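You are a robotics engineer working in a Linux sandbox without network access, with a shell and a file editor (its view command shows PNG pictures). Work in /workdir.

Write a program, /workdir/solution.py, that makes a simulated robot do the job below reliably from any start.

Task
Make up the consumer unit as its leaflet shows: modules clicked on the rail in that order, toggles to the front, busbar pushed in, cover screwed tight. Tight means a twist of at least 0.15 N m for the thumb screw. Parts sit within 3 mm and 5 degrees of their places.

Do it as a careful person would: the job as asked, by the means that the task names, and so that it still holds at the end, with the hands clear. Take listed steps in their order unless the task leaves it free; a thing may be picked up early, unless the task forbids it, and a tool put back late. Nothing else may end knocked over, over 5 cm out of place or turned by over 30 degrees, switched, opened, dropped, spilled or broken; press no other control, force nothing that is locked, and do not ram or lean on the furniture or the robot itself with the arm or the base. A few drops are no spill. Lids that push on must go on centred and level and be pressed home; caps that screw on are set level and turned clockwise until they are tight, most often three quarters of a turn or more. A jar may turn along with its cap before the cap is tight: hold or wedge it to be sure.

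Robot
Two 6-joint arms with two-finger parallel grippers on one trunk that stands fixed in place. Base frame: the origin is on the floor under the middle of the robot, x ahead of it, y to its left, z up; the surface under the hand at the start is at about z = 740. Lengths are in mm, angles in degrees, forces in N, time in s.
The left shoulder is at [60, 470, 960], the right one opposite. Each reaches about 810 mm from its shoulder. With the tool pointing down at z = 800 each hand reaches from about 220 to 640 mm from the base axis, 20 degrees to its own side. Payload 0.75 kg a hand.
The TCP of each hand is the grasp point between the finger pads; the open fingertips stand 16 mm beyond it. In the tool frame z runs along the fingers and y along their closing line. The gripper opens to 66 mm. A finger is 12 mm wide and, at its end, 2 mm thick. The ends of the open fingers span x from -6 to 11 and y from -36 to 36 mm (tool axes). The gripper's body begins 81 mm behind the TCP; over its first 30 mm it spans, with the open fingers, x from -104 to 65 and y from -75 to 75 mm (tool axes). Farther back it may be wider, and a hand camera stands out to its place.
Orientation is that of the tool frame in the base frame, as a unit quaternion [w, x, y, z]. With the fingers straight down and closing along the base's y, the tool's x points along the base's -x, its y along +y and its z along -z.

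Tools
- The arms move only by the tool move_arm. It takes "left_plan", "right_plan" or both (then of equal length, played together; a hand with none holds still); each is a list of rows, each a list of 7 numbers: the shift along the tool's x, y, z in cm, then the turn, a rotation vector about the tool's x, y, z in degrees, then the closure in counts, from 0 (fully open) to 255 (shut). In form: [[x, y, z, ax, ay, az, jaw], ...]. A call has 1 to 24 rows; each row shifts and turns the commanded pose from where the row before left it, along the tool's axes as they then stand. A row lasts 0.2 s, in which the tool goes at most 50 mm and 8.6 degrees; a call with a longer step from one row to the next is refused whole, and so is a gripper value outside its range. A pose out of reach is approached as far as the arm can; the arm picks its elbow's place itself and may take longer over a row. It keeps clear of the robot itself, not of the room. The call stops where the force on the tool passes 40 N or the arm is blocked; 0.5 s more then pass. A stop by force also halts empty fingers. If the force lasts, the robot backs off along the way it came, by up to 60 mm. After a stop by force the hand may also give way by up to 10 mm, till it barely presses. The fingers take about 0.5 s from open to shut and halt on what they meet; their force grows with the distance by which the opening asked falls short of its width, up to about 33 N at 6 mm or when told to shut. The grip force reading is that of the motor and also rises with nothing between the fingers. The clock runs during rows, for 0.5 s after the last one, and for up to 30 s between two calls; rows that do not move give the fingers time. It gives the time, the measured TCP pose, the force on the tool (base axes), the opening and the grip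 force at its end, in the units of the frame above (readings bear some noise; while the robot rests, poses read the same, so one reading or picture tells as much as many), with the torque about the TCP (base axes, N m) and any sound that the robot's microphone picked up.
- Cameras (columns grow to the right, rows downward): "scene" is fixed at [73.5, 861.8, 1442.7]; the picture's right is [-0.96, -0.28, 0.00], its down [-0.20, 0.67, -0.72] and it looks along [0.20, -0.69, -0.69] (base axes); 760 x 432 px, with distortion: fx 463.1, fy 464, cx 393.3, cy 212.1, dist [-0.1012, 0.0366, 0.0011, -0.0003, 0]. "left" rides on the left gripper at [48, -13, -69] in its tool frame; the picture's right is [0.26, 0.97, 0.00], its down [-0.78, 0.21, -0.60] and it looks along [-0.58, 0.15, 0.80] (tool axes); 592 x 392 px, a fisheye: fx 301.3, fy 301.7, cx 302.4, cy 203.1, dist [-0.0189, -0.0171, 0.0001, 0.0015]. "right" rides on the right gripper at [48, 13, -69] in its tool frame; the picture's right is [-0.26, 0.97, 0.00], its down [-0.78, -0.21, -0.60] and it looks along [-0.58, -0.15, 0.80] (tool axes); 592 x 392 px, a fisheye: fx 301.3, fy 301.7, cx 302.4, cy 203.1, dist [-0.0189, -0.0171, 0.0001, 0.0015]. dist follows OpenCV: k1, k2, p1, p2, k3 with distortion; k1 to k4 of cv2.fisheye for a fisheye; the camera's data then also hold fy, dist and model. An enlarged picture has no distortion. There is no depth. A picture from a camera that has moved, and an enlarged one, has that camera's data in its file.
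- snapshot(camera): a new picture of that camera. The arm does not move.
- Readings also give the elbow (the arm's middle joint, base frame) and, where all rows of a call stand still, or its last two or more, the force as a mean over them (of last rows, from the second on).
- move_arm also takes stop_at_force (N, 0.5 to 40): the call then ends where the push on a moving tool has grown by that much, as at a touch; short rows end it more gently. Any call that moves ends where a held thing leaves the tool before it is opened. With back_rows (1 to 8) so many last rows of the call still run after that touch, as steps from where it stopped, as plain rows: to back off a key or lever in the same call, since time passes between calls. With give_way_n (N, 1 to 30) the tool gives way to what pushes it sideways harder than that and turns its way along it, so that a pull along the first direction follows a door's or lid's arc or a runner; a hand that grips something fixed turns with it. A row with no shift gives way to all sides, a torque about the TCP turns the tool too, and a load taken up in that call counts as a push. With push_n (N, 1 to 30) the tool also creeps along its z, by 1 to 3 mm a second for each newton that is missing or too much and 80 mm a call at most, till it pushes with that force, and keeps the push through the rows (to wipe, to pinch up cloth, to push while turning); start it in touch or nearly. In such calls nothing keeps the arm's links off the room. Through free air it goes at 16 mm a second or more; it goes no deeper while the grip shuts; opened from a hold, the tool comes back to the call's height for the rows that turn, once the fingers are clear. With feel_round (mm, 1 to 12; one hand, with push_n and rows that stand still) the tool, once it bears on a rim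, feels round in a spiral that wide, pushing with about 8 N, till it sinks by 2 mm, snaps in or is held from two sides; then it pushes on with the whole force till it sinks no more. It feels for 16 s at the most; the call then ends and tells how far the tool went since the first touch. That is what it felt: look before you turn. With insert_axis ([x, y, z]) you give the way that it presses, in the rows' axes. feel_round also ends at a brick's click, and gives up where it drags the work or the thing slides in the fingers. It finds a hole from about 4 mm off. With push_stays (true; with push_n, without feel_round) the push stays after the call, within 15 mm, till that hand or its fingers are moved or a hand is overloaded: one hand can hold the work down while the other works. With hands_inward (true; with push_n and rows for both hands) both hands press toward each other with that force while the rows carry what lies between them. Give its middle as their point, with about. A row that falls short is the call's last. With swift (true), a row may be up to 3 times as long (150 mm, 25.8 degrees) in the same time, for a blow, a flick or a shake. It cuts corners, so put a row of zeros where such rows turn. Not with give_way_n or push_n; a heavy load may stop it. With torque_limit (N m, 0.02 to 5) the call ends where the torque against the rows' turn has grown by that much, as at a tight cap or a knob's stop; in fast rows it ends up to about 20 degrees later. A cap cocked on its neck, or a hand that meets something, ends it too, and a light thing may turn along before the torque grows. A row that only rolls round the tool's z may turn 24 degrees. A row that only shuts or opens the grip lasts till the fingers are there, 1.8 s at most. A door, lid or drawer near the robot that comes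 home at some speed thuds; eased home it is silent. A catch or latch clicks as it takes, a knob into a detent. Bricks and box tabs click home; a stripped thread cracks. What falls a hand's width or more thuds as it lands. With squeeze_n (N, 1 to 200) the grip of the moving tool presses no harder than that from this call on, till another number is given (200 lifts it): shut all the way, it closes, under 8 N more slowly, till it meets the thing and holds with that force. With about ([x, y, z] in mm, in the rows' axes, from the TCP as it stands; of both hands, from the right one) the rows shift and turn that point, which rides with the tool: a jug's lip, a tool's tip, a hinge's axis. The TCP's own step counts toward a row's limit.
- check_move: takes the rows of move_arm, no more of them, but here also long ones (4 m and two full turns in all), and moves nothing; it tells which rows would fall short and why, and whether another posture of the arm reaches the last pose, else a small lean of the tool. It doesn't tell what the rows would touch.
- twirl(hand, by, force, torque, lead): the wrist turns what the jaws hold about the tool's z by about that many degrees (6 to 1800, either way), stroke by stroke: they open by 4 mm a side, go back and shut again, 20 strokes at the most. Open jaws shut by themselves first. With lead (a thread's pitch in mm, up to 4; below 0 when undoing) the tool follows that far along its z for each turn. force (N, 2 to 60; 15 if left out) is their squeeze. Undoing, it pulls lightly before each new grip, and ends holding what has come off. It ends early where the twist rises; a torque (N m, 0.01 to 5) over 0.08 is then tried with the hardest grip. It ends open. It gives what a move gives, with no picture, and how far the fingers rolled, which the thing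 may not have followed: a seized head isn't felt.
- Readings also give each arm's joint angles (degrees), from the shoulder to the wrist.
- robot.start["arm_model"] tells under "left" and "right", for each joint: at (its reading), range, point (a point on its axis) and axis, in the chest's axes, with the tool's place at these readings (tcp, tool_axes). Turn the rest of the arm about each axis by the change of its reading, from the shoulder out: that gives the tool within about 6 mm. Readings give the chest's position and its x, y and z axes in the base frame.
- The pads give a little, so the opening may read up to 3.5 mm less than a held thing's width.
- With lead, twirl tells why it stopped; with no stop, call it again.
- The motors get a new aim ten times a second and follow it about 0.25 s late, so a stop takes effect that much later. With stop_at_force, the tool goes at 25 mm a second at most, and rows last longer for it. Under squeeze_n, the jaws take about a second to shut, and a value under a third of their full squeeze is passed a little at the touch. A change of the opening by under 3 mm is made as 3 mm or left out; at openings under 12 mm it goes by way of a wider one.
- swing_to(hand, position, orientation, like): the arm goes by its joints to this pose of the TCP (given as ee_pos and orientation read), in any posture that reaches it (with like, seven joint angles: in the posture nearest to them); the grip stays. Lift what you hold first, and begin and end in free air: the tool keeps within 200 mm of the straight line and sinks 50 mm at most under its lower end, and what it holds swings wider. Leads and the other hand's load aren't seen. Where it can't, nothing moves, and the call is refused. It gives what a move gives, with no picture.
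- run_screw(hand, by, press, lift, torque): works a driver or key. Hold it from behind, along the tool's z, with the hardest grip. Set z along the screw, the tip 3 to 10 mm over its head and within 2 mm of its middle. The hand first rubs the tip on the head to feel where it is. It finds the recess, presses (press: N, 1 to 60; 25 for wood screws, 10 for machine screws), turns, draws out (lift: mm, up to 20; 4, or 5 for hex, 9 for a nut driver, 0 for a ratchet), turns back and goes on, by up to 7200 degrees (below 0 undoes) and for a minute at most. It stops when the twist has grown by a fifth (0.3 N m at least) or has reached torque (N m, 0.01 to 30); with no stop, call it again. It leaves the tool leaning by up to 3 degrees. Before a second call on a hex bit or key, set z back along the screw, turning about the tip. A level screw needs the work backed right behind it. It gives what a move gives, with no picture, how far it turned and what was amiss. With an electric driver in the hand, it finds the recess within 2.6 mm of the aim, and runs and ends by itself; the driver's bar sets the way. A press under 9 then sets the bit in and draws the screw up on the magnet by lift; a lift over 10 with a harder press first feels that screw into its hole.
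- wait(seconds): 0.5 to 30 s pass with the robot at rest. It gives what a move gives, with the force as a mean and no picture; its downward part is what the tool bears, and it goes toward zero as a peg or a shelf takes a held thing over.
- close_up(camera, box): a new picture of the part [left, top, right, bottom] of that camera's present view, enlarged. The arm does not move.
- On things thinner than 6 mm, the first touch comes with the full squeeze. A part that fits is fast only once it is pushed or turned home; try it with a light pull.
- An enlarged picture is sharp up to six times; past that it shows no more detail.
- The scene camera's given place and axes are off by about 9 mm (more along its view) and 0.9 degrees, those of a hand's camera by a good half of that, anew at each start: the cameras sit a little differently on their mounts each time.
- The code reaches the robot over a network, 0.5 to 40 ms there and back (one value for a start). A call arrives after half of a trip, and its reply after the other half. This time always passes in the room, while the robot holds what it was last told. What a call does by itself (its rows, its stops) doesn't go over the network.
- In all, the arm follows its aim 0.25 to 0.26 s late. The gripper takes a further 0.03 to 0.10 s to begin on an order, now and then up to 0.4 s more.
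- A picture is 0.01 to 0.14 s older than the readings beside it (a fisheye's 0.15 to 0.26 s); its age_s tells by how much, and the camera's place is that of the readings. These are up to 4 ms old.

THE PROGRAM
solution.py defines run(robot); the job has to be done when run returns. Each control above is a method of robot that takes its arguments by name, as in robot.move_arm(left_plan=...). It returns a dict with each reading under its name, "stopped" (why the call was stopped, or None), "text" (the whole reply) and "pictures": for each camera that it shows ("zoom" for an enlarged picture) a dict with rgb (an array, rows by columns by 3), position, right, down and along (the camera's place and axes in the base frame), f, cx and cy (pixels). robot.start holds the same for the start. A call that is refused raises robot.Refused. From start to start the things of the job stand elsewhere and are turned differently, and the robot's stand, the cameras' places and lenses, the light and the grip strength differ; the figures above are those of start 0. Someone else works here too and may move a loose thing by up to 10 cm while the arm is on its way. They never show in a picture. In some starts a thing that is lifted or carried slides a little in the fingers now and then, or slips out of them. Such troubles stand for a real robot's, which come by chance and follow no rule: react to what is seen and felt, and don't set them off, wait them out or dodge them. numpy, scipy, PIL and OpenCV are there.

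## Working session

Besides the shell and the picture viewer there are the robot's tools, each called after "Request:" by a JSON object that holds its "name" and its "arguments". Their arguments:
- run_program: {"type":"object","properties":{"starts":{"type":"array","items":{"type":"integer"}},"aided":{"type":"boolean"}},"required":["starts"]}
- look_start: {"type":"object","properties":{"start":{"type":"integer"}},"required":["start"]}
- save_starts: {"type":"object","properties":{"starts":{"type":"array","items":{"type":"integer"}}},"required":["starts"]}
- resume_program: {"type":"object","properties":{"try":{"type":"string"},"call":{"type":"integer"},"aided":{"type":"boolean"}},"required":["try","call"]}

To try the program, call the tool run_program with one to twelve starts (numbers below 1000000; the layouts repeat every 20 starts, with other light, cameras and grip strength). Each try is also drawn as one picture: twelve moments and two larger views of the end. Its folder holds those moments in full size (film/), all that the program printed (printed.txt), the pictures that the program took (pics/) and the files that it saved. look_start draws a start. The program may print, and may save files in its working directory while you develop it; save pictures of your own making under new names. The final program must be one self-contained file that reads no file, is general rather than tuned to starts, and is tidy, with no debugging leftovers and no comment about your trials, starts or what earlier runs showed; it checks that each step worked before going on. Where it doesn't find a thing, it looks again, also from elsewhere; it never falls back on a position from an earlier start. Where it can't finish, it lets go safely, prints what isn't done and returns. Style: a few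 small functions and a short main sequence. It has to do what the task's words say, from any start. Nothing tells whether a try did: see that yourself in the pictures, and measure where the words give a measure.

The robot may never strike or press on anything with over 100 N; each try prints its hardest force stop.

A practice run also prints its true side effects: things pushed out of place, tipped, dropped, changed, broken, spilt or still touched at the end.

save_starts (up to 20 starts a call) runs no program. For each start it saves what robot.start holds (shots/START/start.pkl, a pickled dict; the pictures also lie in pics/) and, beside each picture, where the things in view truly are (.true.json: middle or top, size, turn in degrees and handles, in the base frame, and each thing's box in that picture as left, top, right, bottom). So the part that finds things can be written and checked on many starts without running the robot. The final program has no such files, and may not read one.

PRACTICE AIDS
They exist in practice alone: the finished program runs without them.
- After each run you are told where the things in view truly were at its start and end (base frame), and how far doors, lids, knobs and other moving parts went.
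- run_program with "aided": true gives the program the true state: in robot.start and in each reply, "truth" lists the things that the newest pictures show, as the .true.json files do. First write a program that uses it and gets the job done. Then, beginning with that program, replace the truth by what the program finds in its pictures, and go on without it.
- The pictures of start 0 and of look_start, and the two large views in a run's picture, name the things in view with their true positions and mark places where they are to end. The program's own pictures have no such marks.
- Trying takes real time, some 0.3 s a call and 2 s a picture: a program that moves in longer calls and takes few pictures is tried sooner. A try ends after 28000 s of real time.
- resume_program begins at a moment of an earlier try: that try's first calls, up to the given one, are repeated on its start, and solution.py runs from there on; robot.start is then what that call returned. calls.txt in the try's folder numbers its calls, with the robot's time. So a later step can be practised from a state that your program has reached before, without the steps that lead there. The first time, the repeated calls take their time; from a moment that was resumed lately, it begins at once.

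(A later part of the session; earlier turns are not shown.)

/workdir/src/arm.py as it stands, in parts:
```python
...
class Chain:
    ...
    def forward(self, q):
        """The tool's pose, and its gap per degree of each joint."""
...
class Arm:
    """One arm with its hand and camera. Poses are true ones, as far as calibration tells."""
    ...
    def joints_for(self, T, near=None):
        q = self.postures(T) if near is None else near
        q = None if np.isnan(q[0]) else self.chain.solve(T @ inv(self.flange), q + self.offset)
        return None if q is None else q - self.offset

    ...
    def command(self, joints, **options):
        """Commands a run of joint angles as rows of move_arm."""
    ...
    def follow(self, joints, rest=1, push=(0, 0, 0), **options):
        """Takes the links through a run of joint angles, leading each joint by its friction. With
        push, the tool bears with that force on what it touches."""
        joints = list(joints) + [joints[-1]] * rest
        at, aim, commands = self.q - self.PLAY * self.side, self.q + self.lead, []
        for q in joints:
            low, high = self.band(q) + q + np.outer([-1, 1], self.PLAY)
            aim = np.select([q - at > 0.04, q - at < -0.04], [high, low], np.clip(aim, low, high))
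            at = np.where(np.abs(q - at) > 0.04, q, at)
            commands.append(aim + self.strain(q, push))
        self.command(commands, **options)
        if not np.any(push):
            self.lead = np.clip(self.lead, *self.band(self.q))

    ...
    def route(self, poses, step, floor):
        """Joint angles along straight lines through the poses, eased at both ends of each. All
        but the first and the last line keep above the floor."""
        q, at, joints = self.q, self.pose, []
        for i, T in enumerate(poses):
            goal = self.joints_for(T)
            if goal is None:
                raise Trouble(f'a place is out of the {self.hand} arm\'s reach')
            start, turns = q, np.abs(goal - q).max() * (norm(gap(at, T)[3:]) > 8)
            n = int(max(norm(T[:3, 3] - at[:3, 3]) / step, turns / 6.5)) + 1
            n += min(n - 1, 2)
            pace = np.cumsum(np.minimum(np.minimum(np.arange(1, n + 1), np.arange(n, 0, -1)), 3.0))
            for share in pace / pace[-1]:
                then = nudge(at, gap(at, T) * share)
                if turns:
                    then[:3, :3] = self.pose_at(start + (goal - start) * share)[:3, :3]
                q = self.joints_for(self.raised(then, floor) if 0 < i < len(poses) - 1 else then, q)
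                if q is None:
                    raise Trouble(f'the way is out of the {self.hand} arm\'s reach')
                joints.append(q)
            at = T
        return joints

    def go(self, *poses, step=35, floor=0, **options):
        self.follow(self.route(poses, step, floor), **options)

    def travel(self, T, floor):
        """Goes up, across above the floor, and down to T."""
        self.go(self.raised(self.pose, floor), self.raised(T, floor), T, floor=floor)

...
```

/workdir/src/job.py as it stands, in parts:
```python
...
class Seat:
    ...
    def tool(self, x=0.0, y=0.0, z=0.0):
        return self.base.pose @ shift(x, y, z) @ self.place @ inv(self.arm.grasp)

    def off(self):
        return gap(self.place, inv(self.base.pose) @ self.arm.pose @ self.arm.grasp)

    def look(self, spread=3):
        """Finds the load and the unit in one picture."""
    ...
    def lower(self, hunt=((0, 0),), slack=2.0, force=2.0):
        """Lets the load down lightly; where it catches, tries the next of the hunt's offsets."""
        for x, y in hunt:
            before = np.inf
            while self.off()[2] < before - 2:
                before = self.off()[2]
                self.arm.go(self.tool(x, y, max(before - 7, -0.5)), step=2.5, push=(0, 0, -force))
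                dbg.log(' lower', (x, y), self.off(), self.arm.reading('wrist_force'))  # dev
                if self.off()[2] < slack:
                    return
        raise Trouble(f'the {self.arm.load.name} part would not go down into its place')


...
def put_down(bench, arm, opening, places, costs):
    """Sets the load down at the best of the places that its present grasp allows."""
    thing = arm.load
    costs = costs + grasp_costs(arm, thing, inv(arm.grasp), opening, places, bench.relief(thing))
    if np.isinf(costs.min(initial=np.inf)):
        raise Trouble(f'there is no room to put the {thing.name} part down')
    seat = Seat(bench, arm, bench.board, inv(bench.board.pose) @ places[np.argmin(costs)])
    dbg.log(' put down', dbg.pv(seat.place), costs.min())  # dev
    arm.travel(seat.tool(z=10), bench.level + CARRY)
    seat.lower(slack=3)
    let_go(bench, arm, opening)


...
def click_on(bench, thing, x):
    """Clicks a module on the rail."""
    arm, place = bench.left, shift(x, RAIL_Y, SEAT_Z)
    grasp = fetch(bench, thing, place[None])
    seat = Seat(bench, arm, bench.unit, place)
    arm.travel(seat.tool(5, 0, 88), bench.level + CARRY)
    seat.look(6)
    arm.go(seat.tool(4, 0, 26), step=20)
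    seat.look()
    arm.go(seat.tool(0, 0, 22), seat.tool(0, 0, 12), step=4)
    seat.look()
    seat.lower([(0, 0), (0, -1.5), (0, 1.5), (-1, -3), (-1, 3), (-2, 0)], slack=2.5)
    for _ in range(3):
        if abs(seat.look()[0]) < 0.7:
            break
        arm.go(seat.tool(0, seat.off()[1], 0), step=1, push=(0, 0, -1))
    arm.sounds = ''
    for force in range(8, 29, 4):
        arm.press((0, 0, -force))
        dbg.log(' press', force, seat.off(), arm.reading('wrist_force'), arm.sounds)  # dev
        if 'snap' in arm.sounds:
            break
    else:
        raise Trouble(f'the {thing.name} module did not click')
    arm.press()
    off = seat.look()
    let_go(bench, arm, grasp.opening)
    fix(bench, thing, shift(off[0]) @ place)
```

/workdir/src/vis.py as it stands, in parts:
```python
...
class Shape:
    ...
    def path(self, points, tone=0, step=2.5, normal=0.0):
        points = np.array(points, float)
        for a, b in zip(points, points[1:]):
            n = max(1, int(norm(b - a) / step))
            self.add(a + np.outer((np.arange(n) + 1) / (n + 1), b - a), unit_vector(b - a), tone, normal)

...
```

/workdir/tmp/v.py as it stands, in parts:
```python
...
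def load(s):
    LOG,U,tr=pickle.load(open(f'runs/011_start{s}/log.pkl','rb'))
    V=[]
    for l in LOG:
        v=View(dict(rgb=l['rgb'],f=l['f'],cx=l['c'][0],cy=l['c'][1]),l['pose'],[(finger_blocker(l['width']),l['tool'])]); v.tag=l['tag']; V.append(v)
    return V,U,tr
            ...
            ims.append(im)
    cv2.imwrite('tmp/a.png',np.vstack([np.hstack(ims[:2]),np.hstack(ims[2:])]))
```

```bash
cd /workdir && cat runs/016_start15/dev.log | tail -62; tail -8 runs/016_start15/calls.log; python3 -c "
import pickle,numpy as np
for s in range(20):
    st=pickle.load(open(f'shots/{s}/start.pkl','rb')); print(s,st['right_ee_pos'],st['right_joint angles'],st['left_ee_pos'],st['left_joint angles']) if s in(19,15,3) else 0"
```

```text
0.949330976526385
left 0 [ 33.  16.  94. -16.  97. -77.] score 0.94 [ 6.45 14.44  4.43  3.29 -0.64 -0.64]
left 1 [ 24. -28. 136. -11.  73. -53.] score 0.94 [-0.75 -0.63  0.46  0.57 -0.3  -0.33]
left 2 [ 25.  -5. 115.   0.  90.   6.] score 0.97 [ 1.04  0.25 -0.5   0.09  0.27  0.23]
left 3 [-22. -30. 144.  33.  79.  22.] score 0.93 [ 2.2   3.17 -0.53  0.32 -0.32 -0.27]
left 4 [ 20. -21. 135.  12.  55. 109.] score 0.95 [ 0.12 -0.72  0.22 -0.09 -0.16  0.02]
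left offsets [-0.   -0.46  0.31  3.02 -1.21 -0.15] flange [ 0.9   0.45  0.41  0.01 -0.02  0.  ] worst 1.5 unit [300.48 354.26 748.53   0.     0.   -90.07]
0.9433288483846931
right 0 [64. 43. 51. 38. 56. 44.] score 0.94 [  0.26  -0.15 -10.41  -1.49  -1.19   1.76]
right 1 [41. 17. 89. 62. 72.  4.] score 0.93 [-5.25 -1.61 -8.37 -0.83  0.53  0.29]
right 2 [ 65.  16.  75.   7.  66. -31.] score 0.92 [-3.88 -1.37 -4.54 -0.18  0.62  0.77]
right 3 [ 48.  43.  48.  28.  76. -69.] score 0.91 [0.   7.37 7.8  0.45 0.46 0.46]
right 4 [ 49.   0. 104.  25.  52. -72.] score 0.92 [-0.14  1.84 -1.03 -0.16  0.31  0.54]
right offsets [-0.53 -0.54  0.49  1.81 -0.71  0.03] flange [ 2.13  0.57 -2.04  0.04 -0.32 -0.  ] worst 3.6 unit [300.48 354.26 748.53   0.     0.   -90.07]
CHECKPOINT cal call 31
TAKE red left [406.24 165.12 748.53   0.     0.   -90.07] tool z [ 0.  0. -1.] (44.8, 62, 0, True) t 33.0
  refind red 0.81 [-1.81 -1.98  1.63 -0.43 -0.11  0.  ] 1
  at [-0.35 -0.52 -0.23  0.16  0.03  0.18]
  settled [-0.35 -0.52 -0.23  0.16  0.03  0.18]
  held red 0.76 [ 1.57  0.74 -0.46 -0.14  0.04 -0.3 ] w 44.4 2
  grip vs plan [-1.05  0.23 -0.98  0.1   0.21 -0.11]
  held red 0.80 [-0.03 -0.04 -0.25  0.14  0.04  0.12] w 44.4 3
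  refind unit 0.96 [ 1.92 -0.28 -0.06  0.12 -0.12  0.05] 4
 off [ 6.39 -2.55 86.77  0.2  -0.94 -0.15]
  held red 0.77 [-0.03 -0.05 -0.03  0.03 -0.05  0.  ] w 44.4 5
  refind unit 0.92 [ 0.59  0.21  0.83  0.07 -0.18  0.11] 6
 off [ 3.72 -2.21 24.54 -0.52 -0.18  0.16]
  held red 0.77 [ 0.05  0.03  0.1  -0.02  0.03 -0.08] w 44.4 7
  refind unit 0.93 [ 0.11 -0.26  0.02  0.02 -0.14  0.08] 8
 off [-0.28 -0.56 12.35 -0.2  -0.01 -0.23]
 lower (0, 0) [ 0.74 -1.05  4.02 -0.15 -0.01 -0.11] [1.4, 1.4, 5.0]
 lower (0, 0) [ 0.41 -0.6   0.82  0.09  0.1   0.  ] [-1.6, 0.6, 14.3]
  held red 0.75 [ 0.01  0.07  0.11 -0.03  0.03 -0.03] w 44.4 9
  refind unit 0.93 [ 0.9   0.65  0.09  0.09 -0.08  0.19] 10
 off [-0.   -0.47  0.69  0.02 -0.01 -0.12]
 press 8 [ 1.29 -1.11  0.35  0.02  0.06  0.09] [0.1, 0.7, 15.0] 
 press 12 [ 0.69 -0.77 -0.46  0.21  0.23  0.1 ] [6.2, 3.6, 16.7] snap
  held red 0.75 [ 0.36  0.19 -0.03 -0.25  0.47  0.06] w 44.4 11
  refind unit 0.93 [-0.59 -0.32 -0.36  0.11 -0.01 -0.12] 12
 off [-0.26 -0.2  -0.44 -0.02 -0.21  0.15]
CHECKPOINT m0 call 56
TAKE black left [272.17 114.3  748.53   0.     0.   -90.07] tool z [ 0.  0. -1.] (44.8, 62, 0, True) t 91.8
  refind black 0.82 [-3.31 -0.32  1.68 -0.5  -0.19 -0.01] 13
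  at [-0.7   0.44 -1.75  0.18  0.11 -0.21]
  settled [-0.7   0.44 -1.75  0.18  0.11 -0.21]
  held black 0.80 [ 2.25  1.81 -0.88  0.41  0.07 -0.07] w 44.4 14
  grip vs plan [-1.83  0.47 -3.1  -0.42  0.12 -0.4 ]
  held black 0.79 [-0.03  0.11 -0.01 -0.19  0.06 -0.01] w 44.4 15
  refind unit 0.93 [-1.43 -0.59 -0.26 -0.12  0.31 -0.25] 16
 off [ 7.22 -1.55 87.84  0.06 -0.64  0.26]
  held black 0.79 [-0.03  0.    0.1  -0.01 -0.03  0.01] w 44.4 17
  refind unit 0.93 [ 0.76 -0.11  0.59 -0.16 -0.19  0.1 ] 18
 off [ 3.61 -2.1  25.98 -0.44 -0.04  0.09]
  held black 0.79 [ 0.4   0.18 -0.07 -0.21  0.49  0.1 ] w 44.4 19
  refind unit 0.94 [ 0.18  0.11  0.23  0.01 -0.03 -0.04] 20
 off [-0.48 -1.03 16.44 -0.03 -0.33  0.02]
59 96.8 move_arm {'left_plan': 2} [274.6, 124.6, 834.3] F [1.6, -1.9, 5.0] M [0.41, 0.18, 0.01] w 62.6 0.0 
60 98.6 move_arm {'left_plan': 6} [273.1, 125.6, 809.2] F [1.9, -2.4, 10.0] M [0.3, 0.54, -0.02] w 62.3 0.1 
61 100.1 move_arm {'left_plan': 1} [272.2, 124.7, 809.1] F [0.7, 1.3, 7.8] M [-0.05, 0.32, -0.04] w 44.4 32.5 
62 102.4 move_arm {'left_plan': 9} [274.9, 126.0, 904.4] F [-1.2, 0.1, -10.4] M [-0.37, -0.22, -0.02] w 44.4 32.4 
64 106.2 move_arm {'left_plan': 14} [314.9, 405.6, 910.9] F [10.4, -3.9, -3.8] M [-0.01, 0.14, -0.01] w 44.4 32.6 
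66 108.5 move_arm {'left_plan': 7} [314.7, 407.7, 848.7] F [1.2, -1.2, 5.0] M [0.12, 0.38, 0.04] w 44.4 32.6 
68 111.4 move_arm {'left_plan': 9} [315.2, 412.1, 838.9] F [-1.2, 0.2, 28.8] M [-0.2, 1.82, -0.05] w 44.4 33.0 
70 113.2 move_arm {'left_plan': 6} [316.1, 411.5, 839.3] F [-2.6, 1.2, 4.0] M [-0.31, 0.02, 0.01] w 44.4 33.2 {'stopped': 'stopped in row 5 (left hand): the force on the tool passed its limit at 40 N (the readings are from after the stop); the commanded pose is now the measured one'}
3 [353.5, -1.2, 961.9] [58.0, 46.7, 0.0, 35.8, 0.0, 98.5, 57.8] [323.7, 325.9, 1071.8] [28.7, -10.8, 0.0, 99.7, 0.0, 91.7, 28.7]
15 [353.5, 6.9, 961.8] [58.4, 49.9, 0.0, 29.8, 0.0, 101.2, 58.2] [321.3, 479.4, 1003.6] [-2.1, -17.0, 0.0, 118.7, 0.0, 78.7, -2.0]
19 [284.2, 51.8, 961.1] [66.7, 57.4, 0.0, 15.3, 0.1, 108.2, 66.6] [335.0, 465.2, 1036.1] [1.1, -15.3, 0.0, 110.9, -0.1, 84.9, 1.0]
```

```bash
cd /workdir && python3 - <<'E'
s=open('src/arm.py').read()
s=s.replace('''        for i, T in enumerate(poses):
            goal = self.joints_for(T)
''','''        for i, T in enumerate(poses):
            if i < len(poses) - 1 and norm(gap(at, T)) < 0.5:
                continue
            goal = self.joints_for(T)
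''')
s=s.replace('''        self.command(commands, **options)
        if not np.any(push):''','''        before = self.q  # dev
        self.command(commands, **options)
        if not np.any(push): print(self.hand, self.load.name if self.load else '-', *np.r_[before, joints[max(0, len(joints) - 5)], joints[-1], commands[-1], self.q, self.side].round(3), file=open('kin.log', 'a'))  # dev
        if not np.any(push):''')
open('src/arm.py','w').write(s)
s=open('src/job.py').read()
s=s.replace("while self.off()[2] < before - 2:","while self.off()[2] < before - 1:").replace("max(before - 7, -0.5)), step=2.5","max(before - 4, -0.5)), step=2")
s=s.replace('''    arm.go(seat.tool(4, 0, 26), step=20)
    seat.look()
    arm.go(seat.tool(0, 0, 22), seat.tool(0, 0, 12), step=4)
''','''    arm.go(seat.tool(4, 3, 27), step=20)
    seat.look()
    arm.go(seat.tool(0, 3, 24), seat.tool(0, 3, 13), seat.tool(0, 0.5, 9), step=4)
''')
s=s.replace("    arm.travel(seat.tool(z=10), bench","    arm.travel(seat.tool(z=7), bench")
open('src/job.py','w').write(s)
E
```

```text
(no output)
```

Request:
{"name": "run_program", "arguments": {"starts": [15,19,16], "aided": true}}

```text
start 15: the program crashed; ended at 190 s after 127 calls; force stops 0; side effects: ways breaker2 is still touched; ways breaker4 is still touched; picture: runs/017_start15/film.png
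truly, at the start (base frame, mm): consumer unit middle [300.0, 360.0, 779.0], turned -90.0 degrees; comb busbar middle [450.0, 391.0, 756.0], turned -90.0 degrees; unit cover middle [308.0, 645.0, 778.0], turned -90.0 degrees; red main switch middle [406.0, 171.0, 785.0], turned -90.0 degrees; black trip switch middle [272.0, 120.0, 785.0], turned -90.0 degrees; blue breaker middle [407.0, 61.0, 785.0], turned -90.0 degrees; yellow breaker middle [408.0, -34.0, 785.0], turned -90.0 degrees; blue breaker middle [272.0, 10.0, 785.0], turned -90.0 degrees; green breaker middle [407.0, 111.0, 785.0], turned -90.0 degrees; yellow breaker middle [271.0, 180.0, 785.0], turned -90.0 degrees; green breaker middle [272.0, 60.0, 785.0], turned -90.0 degrees; blank module middle [407.0, 11.0, 781.0], turned -90.0 degrees; thumb screw middle [445.0, 286.0, 765.0], turned -90.0 degrees; thumb screw middle [446.0, 233.0, 765.0], turned -90.0 degrees; consumer unit kit board middle [330.0, 360.0, 751.0], turned -90.0 degrees; consumer unit leaflet middle [625.0, 239.0, 873.0], turned -86.0 degrees
truly, at the end (base frame, mm): consumer unit middle [300.0, 360.0, 779.0], turned -90.0 degrees; comb busbar middle [450.0, 391.0, 756.0], turned -90.0 degrees; unit cover middle [308.0, 645.0, 778.0], turned -90.0 degrees; red main switch middle [314.0, 441.0, 799.0], turned -90.0 degrees; black trip switch middle [314.0, 405.0, 799.0], turned -89.0 degrees; blue breaker middle [407.0, 61.0, 785.0], turned -90.0 degrees; yellow breaker middle [408.0, -34.0, 785.0], turned -90.0 degrees; blue breaker middle [315.0, 378.0, 799.0], turned -89.0 degrees; green breaker middle [407.0, 111.0, 785.0], turned -90.0 degrees; yellow breaker middle [317.0, 357.0, 809.0], turned -90.0 degrees; green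 breaker middle [272.0, 60.0, 785.0], turned -90.0 degrees; blank module middle [407.0, 11.0, 781.0], turned -90.0 degrees; thumb screw middle [445.0, 286.0, 765.0], turned -90.0 degrees; thumb screw middle [446.0, 233.0, 765.0], turned -90.0 degrees; consumer unit kit board middle [330.0, 360.0, 751.0], turned -90.0 degrees; consumer unit leaflet middle [625.0, 239.0, 873.0], turned -86.0 degrees
Traceback (most recent call last):
  File "solution.py", line 6, in run
    click_on(b,nearest(b,n),x); checkpoint(robot,f'm{i}',b)
    ~~~~~~~~^^^^^^^^^^^^^^^^^^
  File "/workdir/src/job.py", line 116, in click_on
    seat.lower([(0, 0), (0, -1.5), (0, 1.5), (-1, -3), (-1, 3), (-2, 0)], slack=2.5)
    ~~~~~~~~~~^^^^^^^^^^^^^^^^^^^^^^^^^^^^^^^^^^^^^^^^^^^^^^^^^^^^^^^^^^^^^^^^^^^^^^
  File "/workdir/src/job.py", line 40, in lower
    raise Trouble(f'the {self.arm.load.name} part would not go down into its place')
arm.Trouble: the yellow part would not go down into its place

start 19: the program crashed; ended at 353 s after 236 calls; force stops 0; side effects: ways breaker1 is still touched; ways breaker3 is still touched; picture: runs/017_start19/film.png
truly, at the start (base frame, mm): consumer unit middle [292.0, 330.0, 779.0], turned -90.0 degrees; comb busbar middle [442.0, 360.0, 756.0], turned -90.0 degrees; unit cover middle [301.0, 615.0, 778.0], turned -90.0 degrees; red main switch middle [398.0, 140.0, 785.0], turned -90.0 degrees; black trip switch middle [263.0, 90.0, 785.0], turned -90.0 degrees; blue breaker middle [399.0, 30.0, 785.0], turned -90.0 degrees; yellow breaker middle [399.0, -65.0, 785.0], turned -90.0 degrees; blue breaker middle [264.0, -20.0, 785.0], turned -90.0 degrees; green breaker middle [398.0, 80.0, 785.0], turned -90.0 degrees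; yellow breaker middle [263.0, 150.0, 785.0], turned -90.0 degrees; green breaker middle [264.0, 30.0, 785.0], turned -90.0 degrees; blank module middle [399.0, -20.0, 781.0], turned -90.0 degrees; thumb screw middle [438.0, 255.0, 765.0], turned -90.0 degrees; thumb screw middle [438.0, 202.0, 765.0], turned -90.0 degrees; consumer unit kit board middle [322.0, 330.0, 751.0], turned -90.0 degrees; consumer unit leaflet middle [650.0, 337.0, 873.0], turned -99.0 degrees
truly, at the end (base frame, mm): consumer unit middle [292.0, 330.0, 779.0], turned -90.0 degrees; comb busbar middle [442.0, 361.0, 756.0], turned -90.0 degrees; unit cover middle [301.0, 615.0, 778.0], turned -90.0 degrees; red main switch middle [307.0, 411.0, 799.0], turned -90.0 degrees; black trip switch middle [307.0, 375.0, 799.0], turned -90.0 degrees; blue breaker middle [307.0, 312.0, 799.0], turned -89.0 degrees; yellow breaker middle [307.0, 276.0, 799.0], turned -90.0 degrees; blue breaker middle [307.0, 348.0, 799.0], turned -89.0 degrees; green breaker middle [309.0, 258.0, 808.0], turned -90.0 degrees; yellow breaker middle [307.0, 330.0, 799.0], turned -90.0 degrees; green breaker middle [307.0, 294.0, 799.0], turned -90.0 degrees; blank module middle [399.0, -20.0, 781.0], turned -90.0 degrees; thumb screw middle [438.0, 255.0, 765.0], turned -90.0 degrees; thumb screw middle [438.0, 202.0, 765.0], turned -90.0 degrees; consumer unit kit board middle [322.0, 330.0, 751.0], turned -90.0 degrees; consumer unit leaflet middle [650.0, 337.0, 873.0], turned -99.0 degrees
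Traceback (most recent call last):
  File "solution.py", line 6, in run
    click_on(b,nearest(b,n),x); checkpoint(robot,f'm{i}',b)
    ~~~~~~~~^^^^^^^^^^^^^^^^^^
  File "/workdir/src/job.py", line 116, in click_on
    seat.lower([(0, 0), (0, -1.5), (0, 1.5), (-1, -3), (-1, 3), (-2, 0)], slack=2.5)
    ~~~~~~~~~~^^^^^^^^^^^^^^^^^^^^^^^^^^^^^^^^^^^^^^^^^^^^^^^^^^^^^^^^^^^^^^^^^^^^^^
  File "/workdir/src/job.py", line 40, in lower
    raise Trouble(f'the {self.arm.load.name} part would not go down into its place')
arm.Trouble: the green part would not go down into its place

start 16: the program crashed; ended at 754 s after 404 calls; force stops 0; side effects: ways breaker3 is still touched; ways blank is still touched; picture: runs/017_start16/film.png
truly, at the start (base frame, mm): consumer unit middle [290.0, 117.0, 779.0], turned -89.0 degrees; comb busbar middle [439.0, 150.0, 756.0], turned -89.0 degrees; unit cover middle [294.0, 402.0, 778.0], turned -89.0 degrees; red main switch middle [398.0, -71.0, 785.0], turned -89.0 degrees; black trip switch middle [264.0, -124.0, 785.0], turned -89.0 degrees; blue breaker middle [401.0, -181.0, 785.0], turned -89.0 degrees; yellow breaker middle [403.0, -276.0, 785.0], turned -89.0 degrees; blue breaker middle [267.0, -234.0, 785.0], turned -89.0 degrees; green breaker middle [400.0, -131.0, 785.0], turned -89.0 degrees; yellow breaker middle [263.0, -64.0, 785.0], turned -89.0 degrees; green breaker middle [266.0, -184.0, 785.0], turned -89.0 degrees; blank module middle [402.0, -231.0, 781.0], turned -89.0 degrees; thumb screw middle [436.0, 45.0, 765.0], turned -89.0 degrees; thumb screw middle [437.0, -8.0, 765.0], turned -89.0 degrees; consumer unit kit board middle [320.0, 117.0, 751.0], turned -89.0 degrees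; consumer unit leaflet middle [637.0, 57.0, 873.0], turned -98.0 degrees
truly, at the end (base frame, mm): consumer unit middle [290.0, 117.0, 779.0], turned -89.0 degrees; comb busbar middle [439.0, 150.0, 756.0], turned -89.0 degrees; unit cover middle [294.0, 402.0, 778.0], turned -89.0 degrees; red main switch middle [303.0, 198.0, 799.0], turned -88.0 degrees; black trip switch middle [304.0, 162.0, 799.0], turned -88.0 degrees; blue breaker middle [305.0, 99.0, 799.0], turned -89.0 degrees; yellow breaker middle [306.0, 63.0, 799.0], turned -89.0 degrees; blue breaker middle [304.0, 135.0, 799.0], turned -88.0 degrees; green breaker middle [306.0, 45.0, 799.0], turned -89.0 degrees; yellow breaker middle [305.0, 117.0, 799.0], turned -89.0 degrees; green breaker middle [305.0, 81.0, 799.0], turned -89.0 degrees; blank module middle [308.0, 27.0, 802.0], turned -89.0 degrees; thumb screw middle [436.0, 45.0, 765.0], turned -89.0 degrees; thumb screw middle [437.0, -8.0, 765.0], turned -89.0 degrees; consumer unit kit board middle [320.0, 117.0, 751.0], turned -89.0 degrees; consumer unit leaflet middle [637.0, 57.0, 873.0], turned -98.0 degrees
Traceback (most recent call last):
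  File "solution.py", line 6, in run
    click_on(b,nearest(b,n),x); checkpoint(robot,f'm{i}',b)
    ~~~~~~~~^^^^^^^^^^^^^^^^^^
  File "/workdir/src/job.py", line 116, in click_on
    seat.lower([(0, 0), (0, -1.5), (0, 1.5), (-1, -3), (-1, 3), (-2, 0)], slack=2.5)
    ~~~~~~~~~~^^^^^^^^^^^^^^^^^^^^^^^^^^^^^^^^^^^^^^^^^^^^^^^^^^^^^^^^^^^^^^^^^^^^^^
  File "/workdir/src/job.py", line 40, in lower
    raise Trouble(f'the {self.arm.load.name} part would not go down into its place')
arm.Trouble: the blank part would not go down into its place
```

```bash
cd /workdir && for s in 15 19 16; do echo == $s; tac runs/017_start$s/dev.log | sed '/^TAKE/q' | tac | grep -v "refind unit\|held" | cut -c1-120; done; grep -h "grip vs" runs/017_start1*/dev.log | awk '{print $4,$5,$6,$7}' | tr '\n' ';'
```

```text
== 15
TAKE yellow left [271.33 174.28 749.43   0.     0.   -90.19] tool z [ 0.  0. -1.] (44.8, 62, 0, True) t 157.6
  refind yellow 0.84 [-2.09  0.4  -0.36  0.12  0.25 -0.03] 37
  at [-0.98  0.27 -0.86  0.1   0.06  0.16]
  settled [-0.98  0.27 -0.86  0.1   0.06  0.16]
  grip vs plan [-2.35  0.18 -2.72  0.18  0.34 -0.22]
 off [ 6.77 -0.37 88.33 -0.01 -0.2  -0.35]
 off [ 4.45  1.85 26.67 -0.08  0.05 -0.14]
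 off [ 0.98  2.17 10.75 -0.1  -0.31  0.39]
 lower (0, 0) [ 1.92  1.81  8.75  0.43 -0.34  0.17] [6.5, -3.0, 20.5]
 lower (0, 0) [ 1.92  1.88  8.46  0.54 -0.31  0.03] [4.0, -3.2, 27.1]
 lower (0, -1.5) [ 1.8   2.01  7.98  0.85 -0.34  0.02] [6.4, -3.2, 28.0]
 lower (0, 1.5) [ 2.39  1.43  8.    0.65 -0.64 -0.06] [-13.3, 3.7, 22.6]
 lower (-1, -3) [ 2.26  2.29  8.08  1.11 -0.73  0.11] [5.4, -1.5, 23.9]
 lower (-1, 3) [ 2.16  1.08  7.93  0.41 -0.56  0.02] [-15.2, 3.4, 22.7]
 lower (-2, 0) [ 2.44  1.7   7.86  0.57 -0.63 -0.07] [-0.4, -4.0, 26.3]
== 19
TAKE green left [396.27  82.99 749.1    0.     0.   -89.56] tool z [-0.  0. -1.] (44.8, 62, 0, True) t 321.7
  refind green 0.76 [-0.28  1.42 -0.06  0.41  0.1   0.06] 87
  at [-0.54  1.1  -0.08 -0.05  0.02 -0.02]
  settled [-0.54  1.1  -0.08 -0.05  0.02 -0.02]
  grip vs plan [ 0.18  0.4  -1.93 -0.36  0.63 -0.02]
 off [ 6.53 -2.52 88.13  0.13 -0.09 -0.41]
 off [ 3.51  3.57 28.33 -0.15 -0.09  0.16]
 off [-0.63  1.7   9.16 -0.08  0.34  0.17]
 lower (0, 0) [-1.87  1.67  8.01  0.37  0.13  0.02] [4.0, 0.3, 22.7]
 lower (0, 0) [-1.82  2.21  8.09  0.69 -0.05 -0.17] [3.5, 2.0, 24.5]
 lower (0, -1.5) [-1.89  2.46  8.19  0.86 -0.05 -0.15] [2.0, 5.4, 19.4]
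 lower (0, 1.5) [-1.3   2.2   8.08  0.71 -0.33 -0.47] [-9.5, 7.2, 16.8]
 lower (-1, -3) [-1.49  2.62  8.26  1.07 -0.47 -0.32] [1.9, 2.0, 16.5]
 lower (-1, 3) [-1.7   1.45  8.14  0.43 -0.37 -0.55] [-11.6, 7.0, 15.5]
 lower (-2, 0) [-1.95  1.64  8.05  0.4  -0.26 -0.48] [-3.6, 3.9, 22.2]
== 16
TAKE blank left [202.41 -64.55 747.72  -0.35  -0.36   1.14] tool z [ 0.01 -0.01 -1.  ] (44.8, 62, 0, True) t 674.6
  refind blank 0.80 [ 1.4  -2.07  0.22 -0.62  0.34  0.79] 113
  at [-0.48  1.3   3.16  0.32  0.36  0.05]
  settled [-0.53  1.67  2.36  0.36  0.37  0.05]
  grip vs plan [-0.49 -0.01  0.9   0.7   0.47  0.08]
 off [ 5.14  0.5  90.05 -0.16 -0.69 -0.23]
 off [ 5.13  4.2  31.16  0.51 -0.68  0.3 ]
 off [-0.2   1.51  6.6  -0.04 -0.03  0.4 ]
 lower (0, 0) [-0.78  1.49  5.21 -0.12  0.21  0.33] [-0.6, 5.6, 11.3]
 lower (0, 0) [-1.09  2.08  5.21  0.01  0.28  0.29] [-1.0, 4.7, 14.2]
 lower (0, -1.5) [-1.09  2.08  5.2   0.01  0.28  0.3 ] [4.0, -4.8, 17.0]
 lower (0, 1.5) [-1.09  2.07  5.2   0.01  0.28  0.3 ] [-3.6, 8.0, 14.0]
 lower (-1, -3) [-0.14  2.58  4.89  0.3  -0.27  0.47] [12.3, -14.9, 2.3]
 lower (-1, 3) [-0.48  1.72  4.68 -0.28  0.18  0.21] [-11.3, 18.9, 12.2]
 lower (-2, 0) [-0.09  2.34  4.67  0.01 -0.2   0.29] [8.8, -14.0, 4.7]
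[-1.75 0.31 -0.52 0.48;[-2.2 0.31 -1.4 0.27;[-2.56 0.44 -1.98 -0.06;[-2.35 0.18 -2.72 0.18;[-0.2 0.37 -1.06 -0.2;[-1.75 0.42 -0.6 0.43;[-1.05 -0.09 -2.62 0.29;[-1.74 0.48 -2.48 -0.14;[-0.03 0.02 0.84 0.25;[ 0.17 0.46 -2.31;[ 1.77 0.35 -1.84;[ 0.22 0.09 -1.82;[-0.06 0.59 2.94 -1.02;[-0.73 0.09 -0.1 -0.21;[-1.37 0.3 2.83 0.24;[ 0.37 0.02 -1.46;[ 1.07 0.59 -1.11;[-1.2 0.02 -1.43 0.01;[-1.05 0.38 0.09 -0.12;[-0.63 0.64 0.64 -0.92;[-0.49 -0.01 0.9 0.7;[-0.61 0.37 -1.99 -0.21;[ 0.17 0.41 -2.14;[ 2.65 0.45 -1.84;[-0.09 0.39 -1.74 -0.08;[ 1.59 0.31 2.69;[ 1.53 0.33 -1.39;[ 2.1 0.11 -1.42;[ 1.35 0.72 -0.39;[ 0.18 0.4 -1.93;
```

```bash
cd /workdir && for s in 19 16; do echo == $s; grep -v "refind\|held\|  at\|settled\|grip vs\|CHECK" runs/017_start$s/dev.log | sed 's/\[ */[/g; s/  */ /g' | awk '/^TAKE/{printf "\n%s %s t=%s:",$2,$3,$NF;next} /put down/{printf " PUT";next} /^ off/{gsub(/\[/,""); printf " off(%.1f %.1f %.1f)",$2,$3,$4;next} /lower/{gsub(/[\[\](),]/,""); printf " L(%.1f %.1f %.1f)",$4,$5,$6;next} /press/{gsub(/[\[\](),]/,""); printf " P%s(%.1f %.1f %.1f F%d)",$2,$3,$4,$5,$(NF-($NF=="snap"))}'; done
```

```text
== 19

red left t=29.1: off(7.5 1.2 88.8) off(3.5 3.7 28.1) off(-0.2 1.5 8.6) L(-1.1 -0.8 4.2) L(-1.3 -0.3 0.8) off(0.1 -0.3 0.7) P8(-1.2 -0.2 0.5 F13) P12(-1.5 -0.3 0.3 F18) P16(-1.6 0.1 -0.5 F22) off(-0.3 -0.0 -0.3)
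black left t=89.6: off(8.7 -2.2 87.8) off(1.9 5.4 26.8) off(-0.5 0.3 9.5) L(-1.4 -0.6 3.7) L(-2.0 -1.2 -0.2) off(-0.3 -0.2 0.8) P8(-1.7 0.9 0.5 F20) off(-0.4 0.1 -0.2)
blue left t=119.1: off(6.2 -1.1 89.7) off(1.5 5.4 29.1) off(-0.8 -0.6 8.3) L(-1.5 -0.5 2.8) L(-1.7 -0.2 0.7) off(-0.6 -0.1 0.7) P8(-2.5 -0.0 -0.2 F14) off(-0.5 0.2 -0.4)
yellow left t=149.5: off(4.3 0.3 90.8) off(4.1 3.8 27.9) off(-0.2 -0.2 7.2) L(-1.7 -0.4 2.6) L(-1.3 0.2 0.9) off(-0.0 0.2 0.9) P8(-1.0 -0.0 0.7 F16) P12(-2.1 -0.2 -0.3 F16) off(-0.7 0.5 -0.3)
blue left t=178.2: off(6.9 -1.3 89.6) off(5.5 4.1 27.8) off(-1.1 -1.3 8.8) L(-2.3 -1.3 4.0) L(-1.8 -0.5 0.5) off(-0.7 -0.4 0.8) P8(-1.4 -0.3 0.4 F11) P12(-2.7 -0.9 0.1 F13) P16(-2.8 -0.4 -0.8 F14) off(-0.6 -0.1 -0.1)
green left t=211.6: off(7.1 -1.9 89.5) off(3.0 5.5 26.4) off(-0.4 2.2 9.0) L(-1.5 -1.0 3.8) L(-1.1 -0.7 0.7) off(0.1 -0.4 1.1) P8(-0.7 -0.6 0.5 F14) P12(-1.0 -0.0 -0.4 F19) off(-0.6 0.3 0.0)
yellow right t=55.1: PUT L(1.5 -1.1 2.1)
yellow left t=249.7: off(5.0 -0.4 89.4) off(3.3 1.2 28.4) off(-0.8 -0.5 8.2) L(-1.8 -0.4 3.3) L(-1.6 -0.3 0.3) off(-0.1 -0.4 0.9) P8(-1.5 0.0 -0.3 F19) off(-0.5 -0.2 -0.0)
green left t=321.7: off(6.5 -2.5 88.1) off(3.5 3.6 28.3) off(-0.6 1.7 9.2) L(-1.9 1.7 8.0) L(-1.8 2.2 8.1) L(-1.9 2.5 8.2) L(-1.3 2.2 8.1) L(-1.5 2.6 8.3) L(-1.7 1.4 8.1) L(-1.9 1.6 8.1)== 16

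red left t=25.4: PUT L(-0.1 -0.4 3.2) L(0.1 0.5 0.1)
red left t=84.1: off(3.4 3.2 89.2) off(4.8 2.7 28.5) off(0.8 0.8 9.7) L(-0.4 0.1 4.5) L(0.1 0.6 0.9) off(-0.2 -0.6 0.7) P8(-0.3 -0.5 -0.1 F12) P12(-1.1 -0.7 -1.2 F16) off(-0.3 -0.2 -0.4)
black left t=122.2: PUT L(-0.5 -4.0 0.7)
black left t=150.1: off(4.8 0.7 91.3) off(7.6 6.3 30.0) off(0.2 0.4 9.8) L(-1.6 -0.5 3.3) L(-0.1 0.7 0.4) off(0.3 0.0 0.8) P8(0.5 0.5 0.7 F13) P12(0.3 0.8 0.5 F16) P16(-0.8 0.4 -0.6 F19) off(-0.2 -0.0 -0.0)
blue right t=49.5: PUT L(1.9 0.5 3.5) L(-0.1 0.8 0.7)
blue left t=204.1: off(6.1 -3.0 89.7) off(3.6 5.8 29.2) off(-0.3 1.2 10.0) L(-0.7 0.1 3.2) L(-0.5 0.3 0.2) off(-0.1 -0.3 1.0) P8(0.3 0.3 0.5 F16) P12(-0.4 0.1 -0.6 F16) off(-0.4 -0.2 -0.1)
yellow left t=283.4: off(7.0 -0.7 89.6) off(3.1 3.2 27.4) off(-0.7 1.7 8.6) L(-1.0 1.1 1.0) off(-0.7 -0.3 1.4) P8(-1.1 -0.1 0.4 F15) P12(-1.3 -0.2 -0.8 F21) off(-0.5 0.1 -0.1)
blue right t=241.1: PUT L(2.8 -0.1 1.4)
blue left t=320.9: off(6.2 -2.6 90.0) off(5.1 5.1 29.6) off(-0.2 2.4 9.3) L(-0.7 0.3 3.6) L(-0.5 0.4 0.6) off(-0.4 -0.5 1.0) P8(-0.8 -0.7 0.2 F11) P12(-1.1 -0.4 -0.8 F16) off(-0.2 -0.2 0.0)
green right t=354.7: PUT L(2.4 0.2 4.4) L(1.8 0.2 1.3)
green left t=407.0: off(5.9 -1.8 90.7) off(4.0 3.7 28.9) off(-0.8 1.5 9.5) L(-1.3 0.4 3.4) L(-0.4 0.6 0.4) off(0.0 -0.3 1.1) P8(0.1 0.5 0.5 F15) P12(-0.8 0.7 -0.6 F18) off(-0.4 -0.2 -0.1)
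yellow right t=441.7: PUT L(1.8 0.6 2.5)
yellow left t=493.3: off(4.5 -2.5 86.9) off(4.1 3.5 27.3) off(-0.5 2.3 9.8) L(-0.5 0.8 2.9) L(-0.5 0.8 0.8) off(-0.5 -0.5 1.0) P8(-0.8 -1.0 -0.1 F15) P12(-0.9 -0.9 -1.1 F19) off(-0.3 -0.2 -0.1)
green right t=529.5: PUT L(1.6 1.6 3.0) L(1.7 0.5 -0.2)
green left t=580.9: off(3.7 -0.5 88.8) off(4.5 3.0 28.8) off(-0.2 1.8 8.9) L(0.7 1.9 6.2) L(1.1 2.2 6.2) L(1.3 2.4 6.0) L(1.3 2.4 6.0) L(-0.0 0.6 4.4) L(-0.4 0.8 1.4) off(-0.6 -0.1 1.2) P8(-1.2 0.3 0.1 F13) P12(-0.9 0.6 -1.1 F18) off(-0.4 -0.2 0.1)
blank right t=616.6: PUT L(1.1 -0.1 0.7)
blank left t=674.6: off(5.1 0.5 90.0) off(5.1 4.2 31.2) off(-0.2 1.5 6.6) L(-0.8 1.5 5.2) L(-1.1 2.1 5.2) L(-1.1 2.1 5.2) L(-1.1 2.1 5.2) L(-0.1 2.6 4.9) L(-0.5 1.7 4.7) L(-0.1 2.3 4.7)
```

```bash
cd /workdir && cat > tmp/kin.py <<'E'
import sys,glob; sys.path.insert(0,'/workdir/src')
from dbg import *
class Rb: pass
rb=Rb(); rb.start=pickle.load(open('shots/0/start.pkl','rb')); A={h:Arm(rb,h) for h in('left','right')}
R=[]
for f in sum([glob.glob(p) for p in sys.argv[1:]],[]):
    for l in open(f):
        w=l.split(); d=np.array(w[2:],float).reshape(6,6); a=A[w[0]]
        T=a.chain.forward(d[4])[0]; r=norm(T[:2,3]-a.chain.points[0,:2])
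        R.append((w[0],w[1],d,r,f))
D=np.array([r[2] for r in R]); r=np.array([x[3] for x in R]); load=np.array([x[1]!='-' for x in R]); hand=np.array([x[0]=='left' for x in R])
before,near,goal,cmd,q,side=D.transpose(1,0,2)
lead=cmd-q; last=goal-near; err=q-Arm.PLAY*side-goal
print(len(D))
import matplotlib; matplotlib.use('Agg'); import matplotlib.pyplot as P
fig,ax=P.subplots(3,6,figsize=(19,10))
for j in range(6):
    c=np.where(load,'r','b')
    ax[0,j].scatter(np.sign(last[:,j])*np.sqrt(abs(last[:,j])),lead[:,j],c=c,s=6); ax[0,j].set_title(f'j{j+1} lead vs sqrt last move'); ax[0,j].set_ylim(np.percentile(lead[:,j],[1,99])*1.3)
    m=abs(q-before)[:,j]>.5
    ax[1,j].scatter(r[m],lead[m,j],c=np.where(last[m,j]>0,np.where(load[m],'r','m'),np.where(load[m],'g','b')),s=6); ax[1,j].set_title('lead vs reach')
    ax[2,j].scatter(np.sign(last[:,j])*np.sqrt(abs(last[:,j])),err[:,j],c=c,s=6); ax[2,j].set_title('err'); ax[2,j].set_ylim(-.8,.8); ax[2,j].grid()
P.tight_layout(); P.savefig('tmp/a.png',dpi=85)
E
python3 tmp/kin.py 'runs/017_start*/kin.log'
```

```text
300Traceback (most recent call last):
  File "/workdir/tmp/kin.py", line 15, in <module>
    import matplotlib; matplotlib.use('Agg'); import matplotlib.pyplot as P
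    ^^^^^^^^^^^^^^^^^
ModuleNotFoundError: No module named 'matplotlib'
```

View /workdir/tmp/a.png

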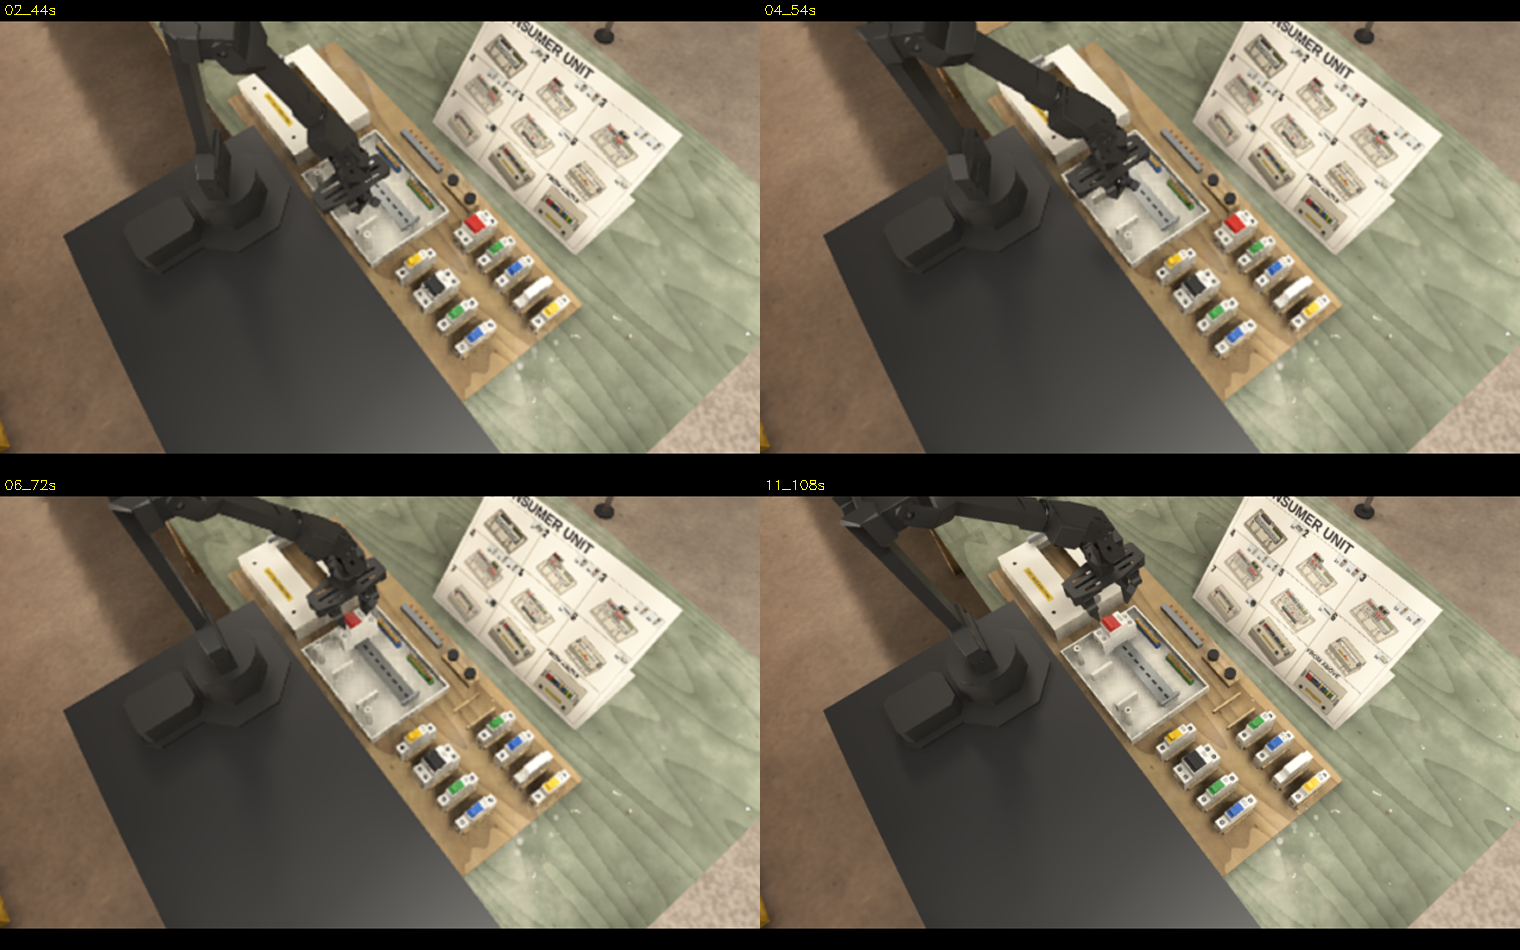

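```bash
cd /workdir && python3 - <<'E'
s=open('tmp/kin.py').read()
s=s[:s.index("import matplotlib")]+'''
wide=np.array([x[1] in('red','black') for x in R]); run=np.array([x[4] for x in R])
for j in range(6):
    for sg in 1,-1:
        m=(sg*last[:,j]>.25)&(sg*(q-before)[:,j]>.3)
        if m.sum()<8: continue
        X=np.c_[np.ones(m.sum()),(r[m]-400)/100,(load&~wide)[m],wide[m]]; c=np.linalg.lstsq(X,lead[m,j],rcond=None)[0]; res=lead[m,j]-X@c
        print('j%d %+d n%d lead= %s sd %.2f | err mean %.2f sd %.2f'%(j+1,sg,m.sum(),c.round(3),res.std(),err[m,j].mean(),err[m,j].std()), 'by run',[round(err[m&(run==u),j].mean(),2) for u in sorted(set(run))] )
    m=abs(last[:,j])<.25; print('   small last: err mean %.2f sd %.2f n%d'%(err[m,j].mean(),err[m,j].std(),m.sum()))
'''
open('tmp/kin.py','w').write(s)
E
python3 tmp/kin.py 'runs/017_start*/kin.log' | sed 's/np.float64//g'
```

```text
300
j1 +1 n49 lead= [ 0.18  0.    0.   -0.15] sd 0.21 | err mean -0.12 sd 0.21 by run [(-0.04), (-0.15), (-0.1)]
j1 -1 n59 lead= [ 0.11 -0.18 -0.07 -0.47] sd 0.36 | err mean -0.26 sd 0.43 by run [(0.02), (-0.39), (-0.22)]
   small last: err mean -0.03 sd 0.17 n176
j2 +1 n125 lead= [ 0.33 -0.13  0.21  0.06] sd 0.28 | err mean -0.05 sd 0.29 by run [(-0.05), (-0.04), (-0.07)]
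j2 -1 n99 lead= [-1.71 -0.66  0.14 -0.1 ] sd 0.34 | err mean 0.10 sd 0.40 by run [(-0.11), (0.24), (0.01)]
   small last: err mean 0.03 sd 0.22 n65
j3 +1 n117 lead= [0.26 0.16 0.03 0.18] sd 0.34 | err mean -0.06 sd 0.37 by run [(0.08), (-0.18), (0.04)]
j3 -1 n101 lead= [-0.28  0.12 -0.65 -0.65] sd 0.64 | err mean 0.36 sd 0.63 by run [(0.45), (0.26), (0.48)]
   small last: err mean 0.06 sd 0.37 n61
j4 +1 n35 lead= [0.1  0.15 0.   0.04] sd 0.41 | err mean -0.10 sd 0.46 by run [(-0.16), (-0.09), (-0.08)]
j4 -1 n34 lead= [-0.25  0.01 -0.04 -0.44] sd 0.51 | err mean 0.30 sd 0.54 by run [(0.41), (0.37), (0.09)]
   small last: err mean 0.00 sd 0.44 n231
j5 +1 n98 lead= [ 0.11 -0.11  0.51  0.38] sd 0.35 | err mean -0.22 sd 0.37 by run [(-0.27), (-0.21), (-0.23)]
j5 -1 n118 lead= [-0.19 -0.07  0.01 -0.04] sd 0.34 | err mean 0.13 sd 0.35 by run [(0.05), (0.2), (0.08)]
   small last: err mean 0.05 sd 0.35 n66
j6 +1 n51 lead= [ 0.14 -0.21  0.39  0.36] sd 0.54 | err mean -0.21 sd 0.62 by run [(0.25), (-0.51), (-0.02)]
j6 -1 n68 lead= [ 0.01 -0.13  0.15  0.08] sd 0.39 | err mean -0.11 sd 0.44 by run [(-0.18), (0.01), (-0.26)]
   small last: err mean 0.02 sd 0.26 n158
```

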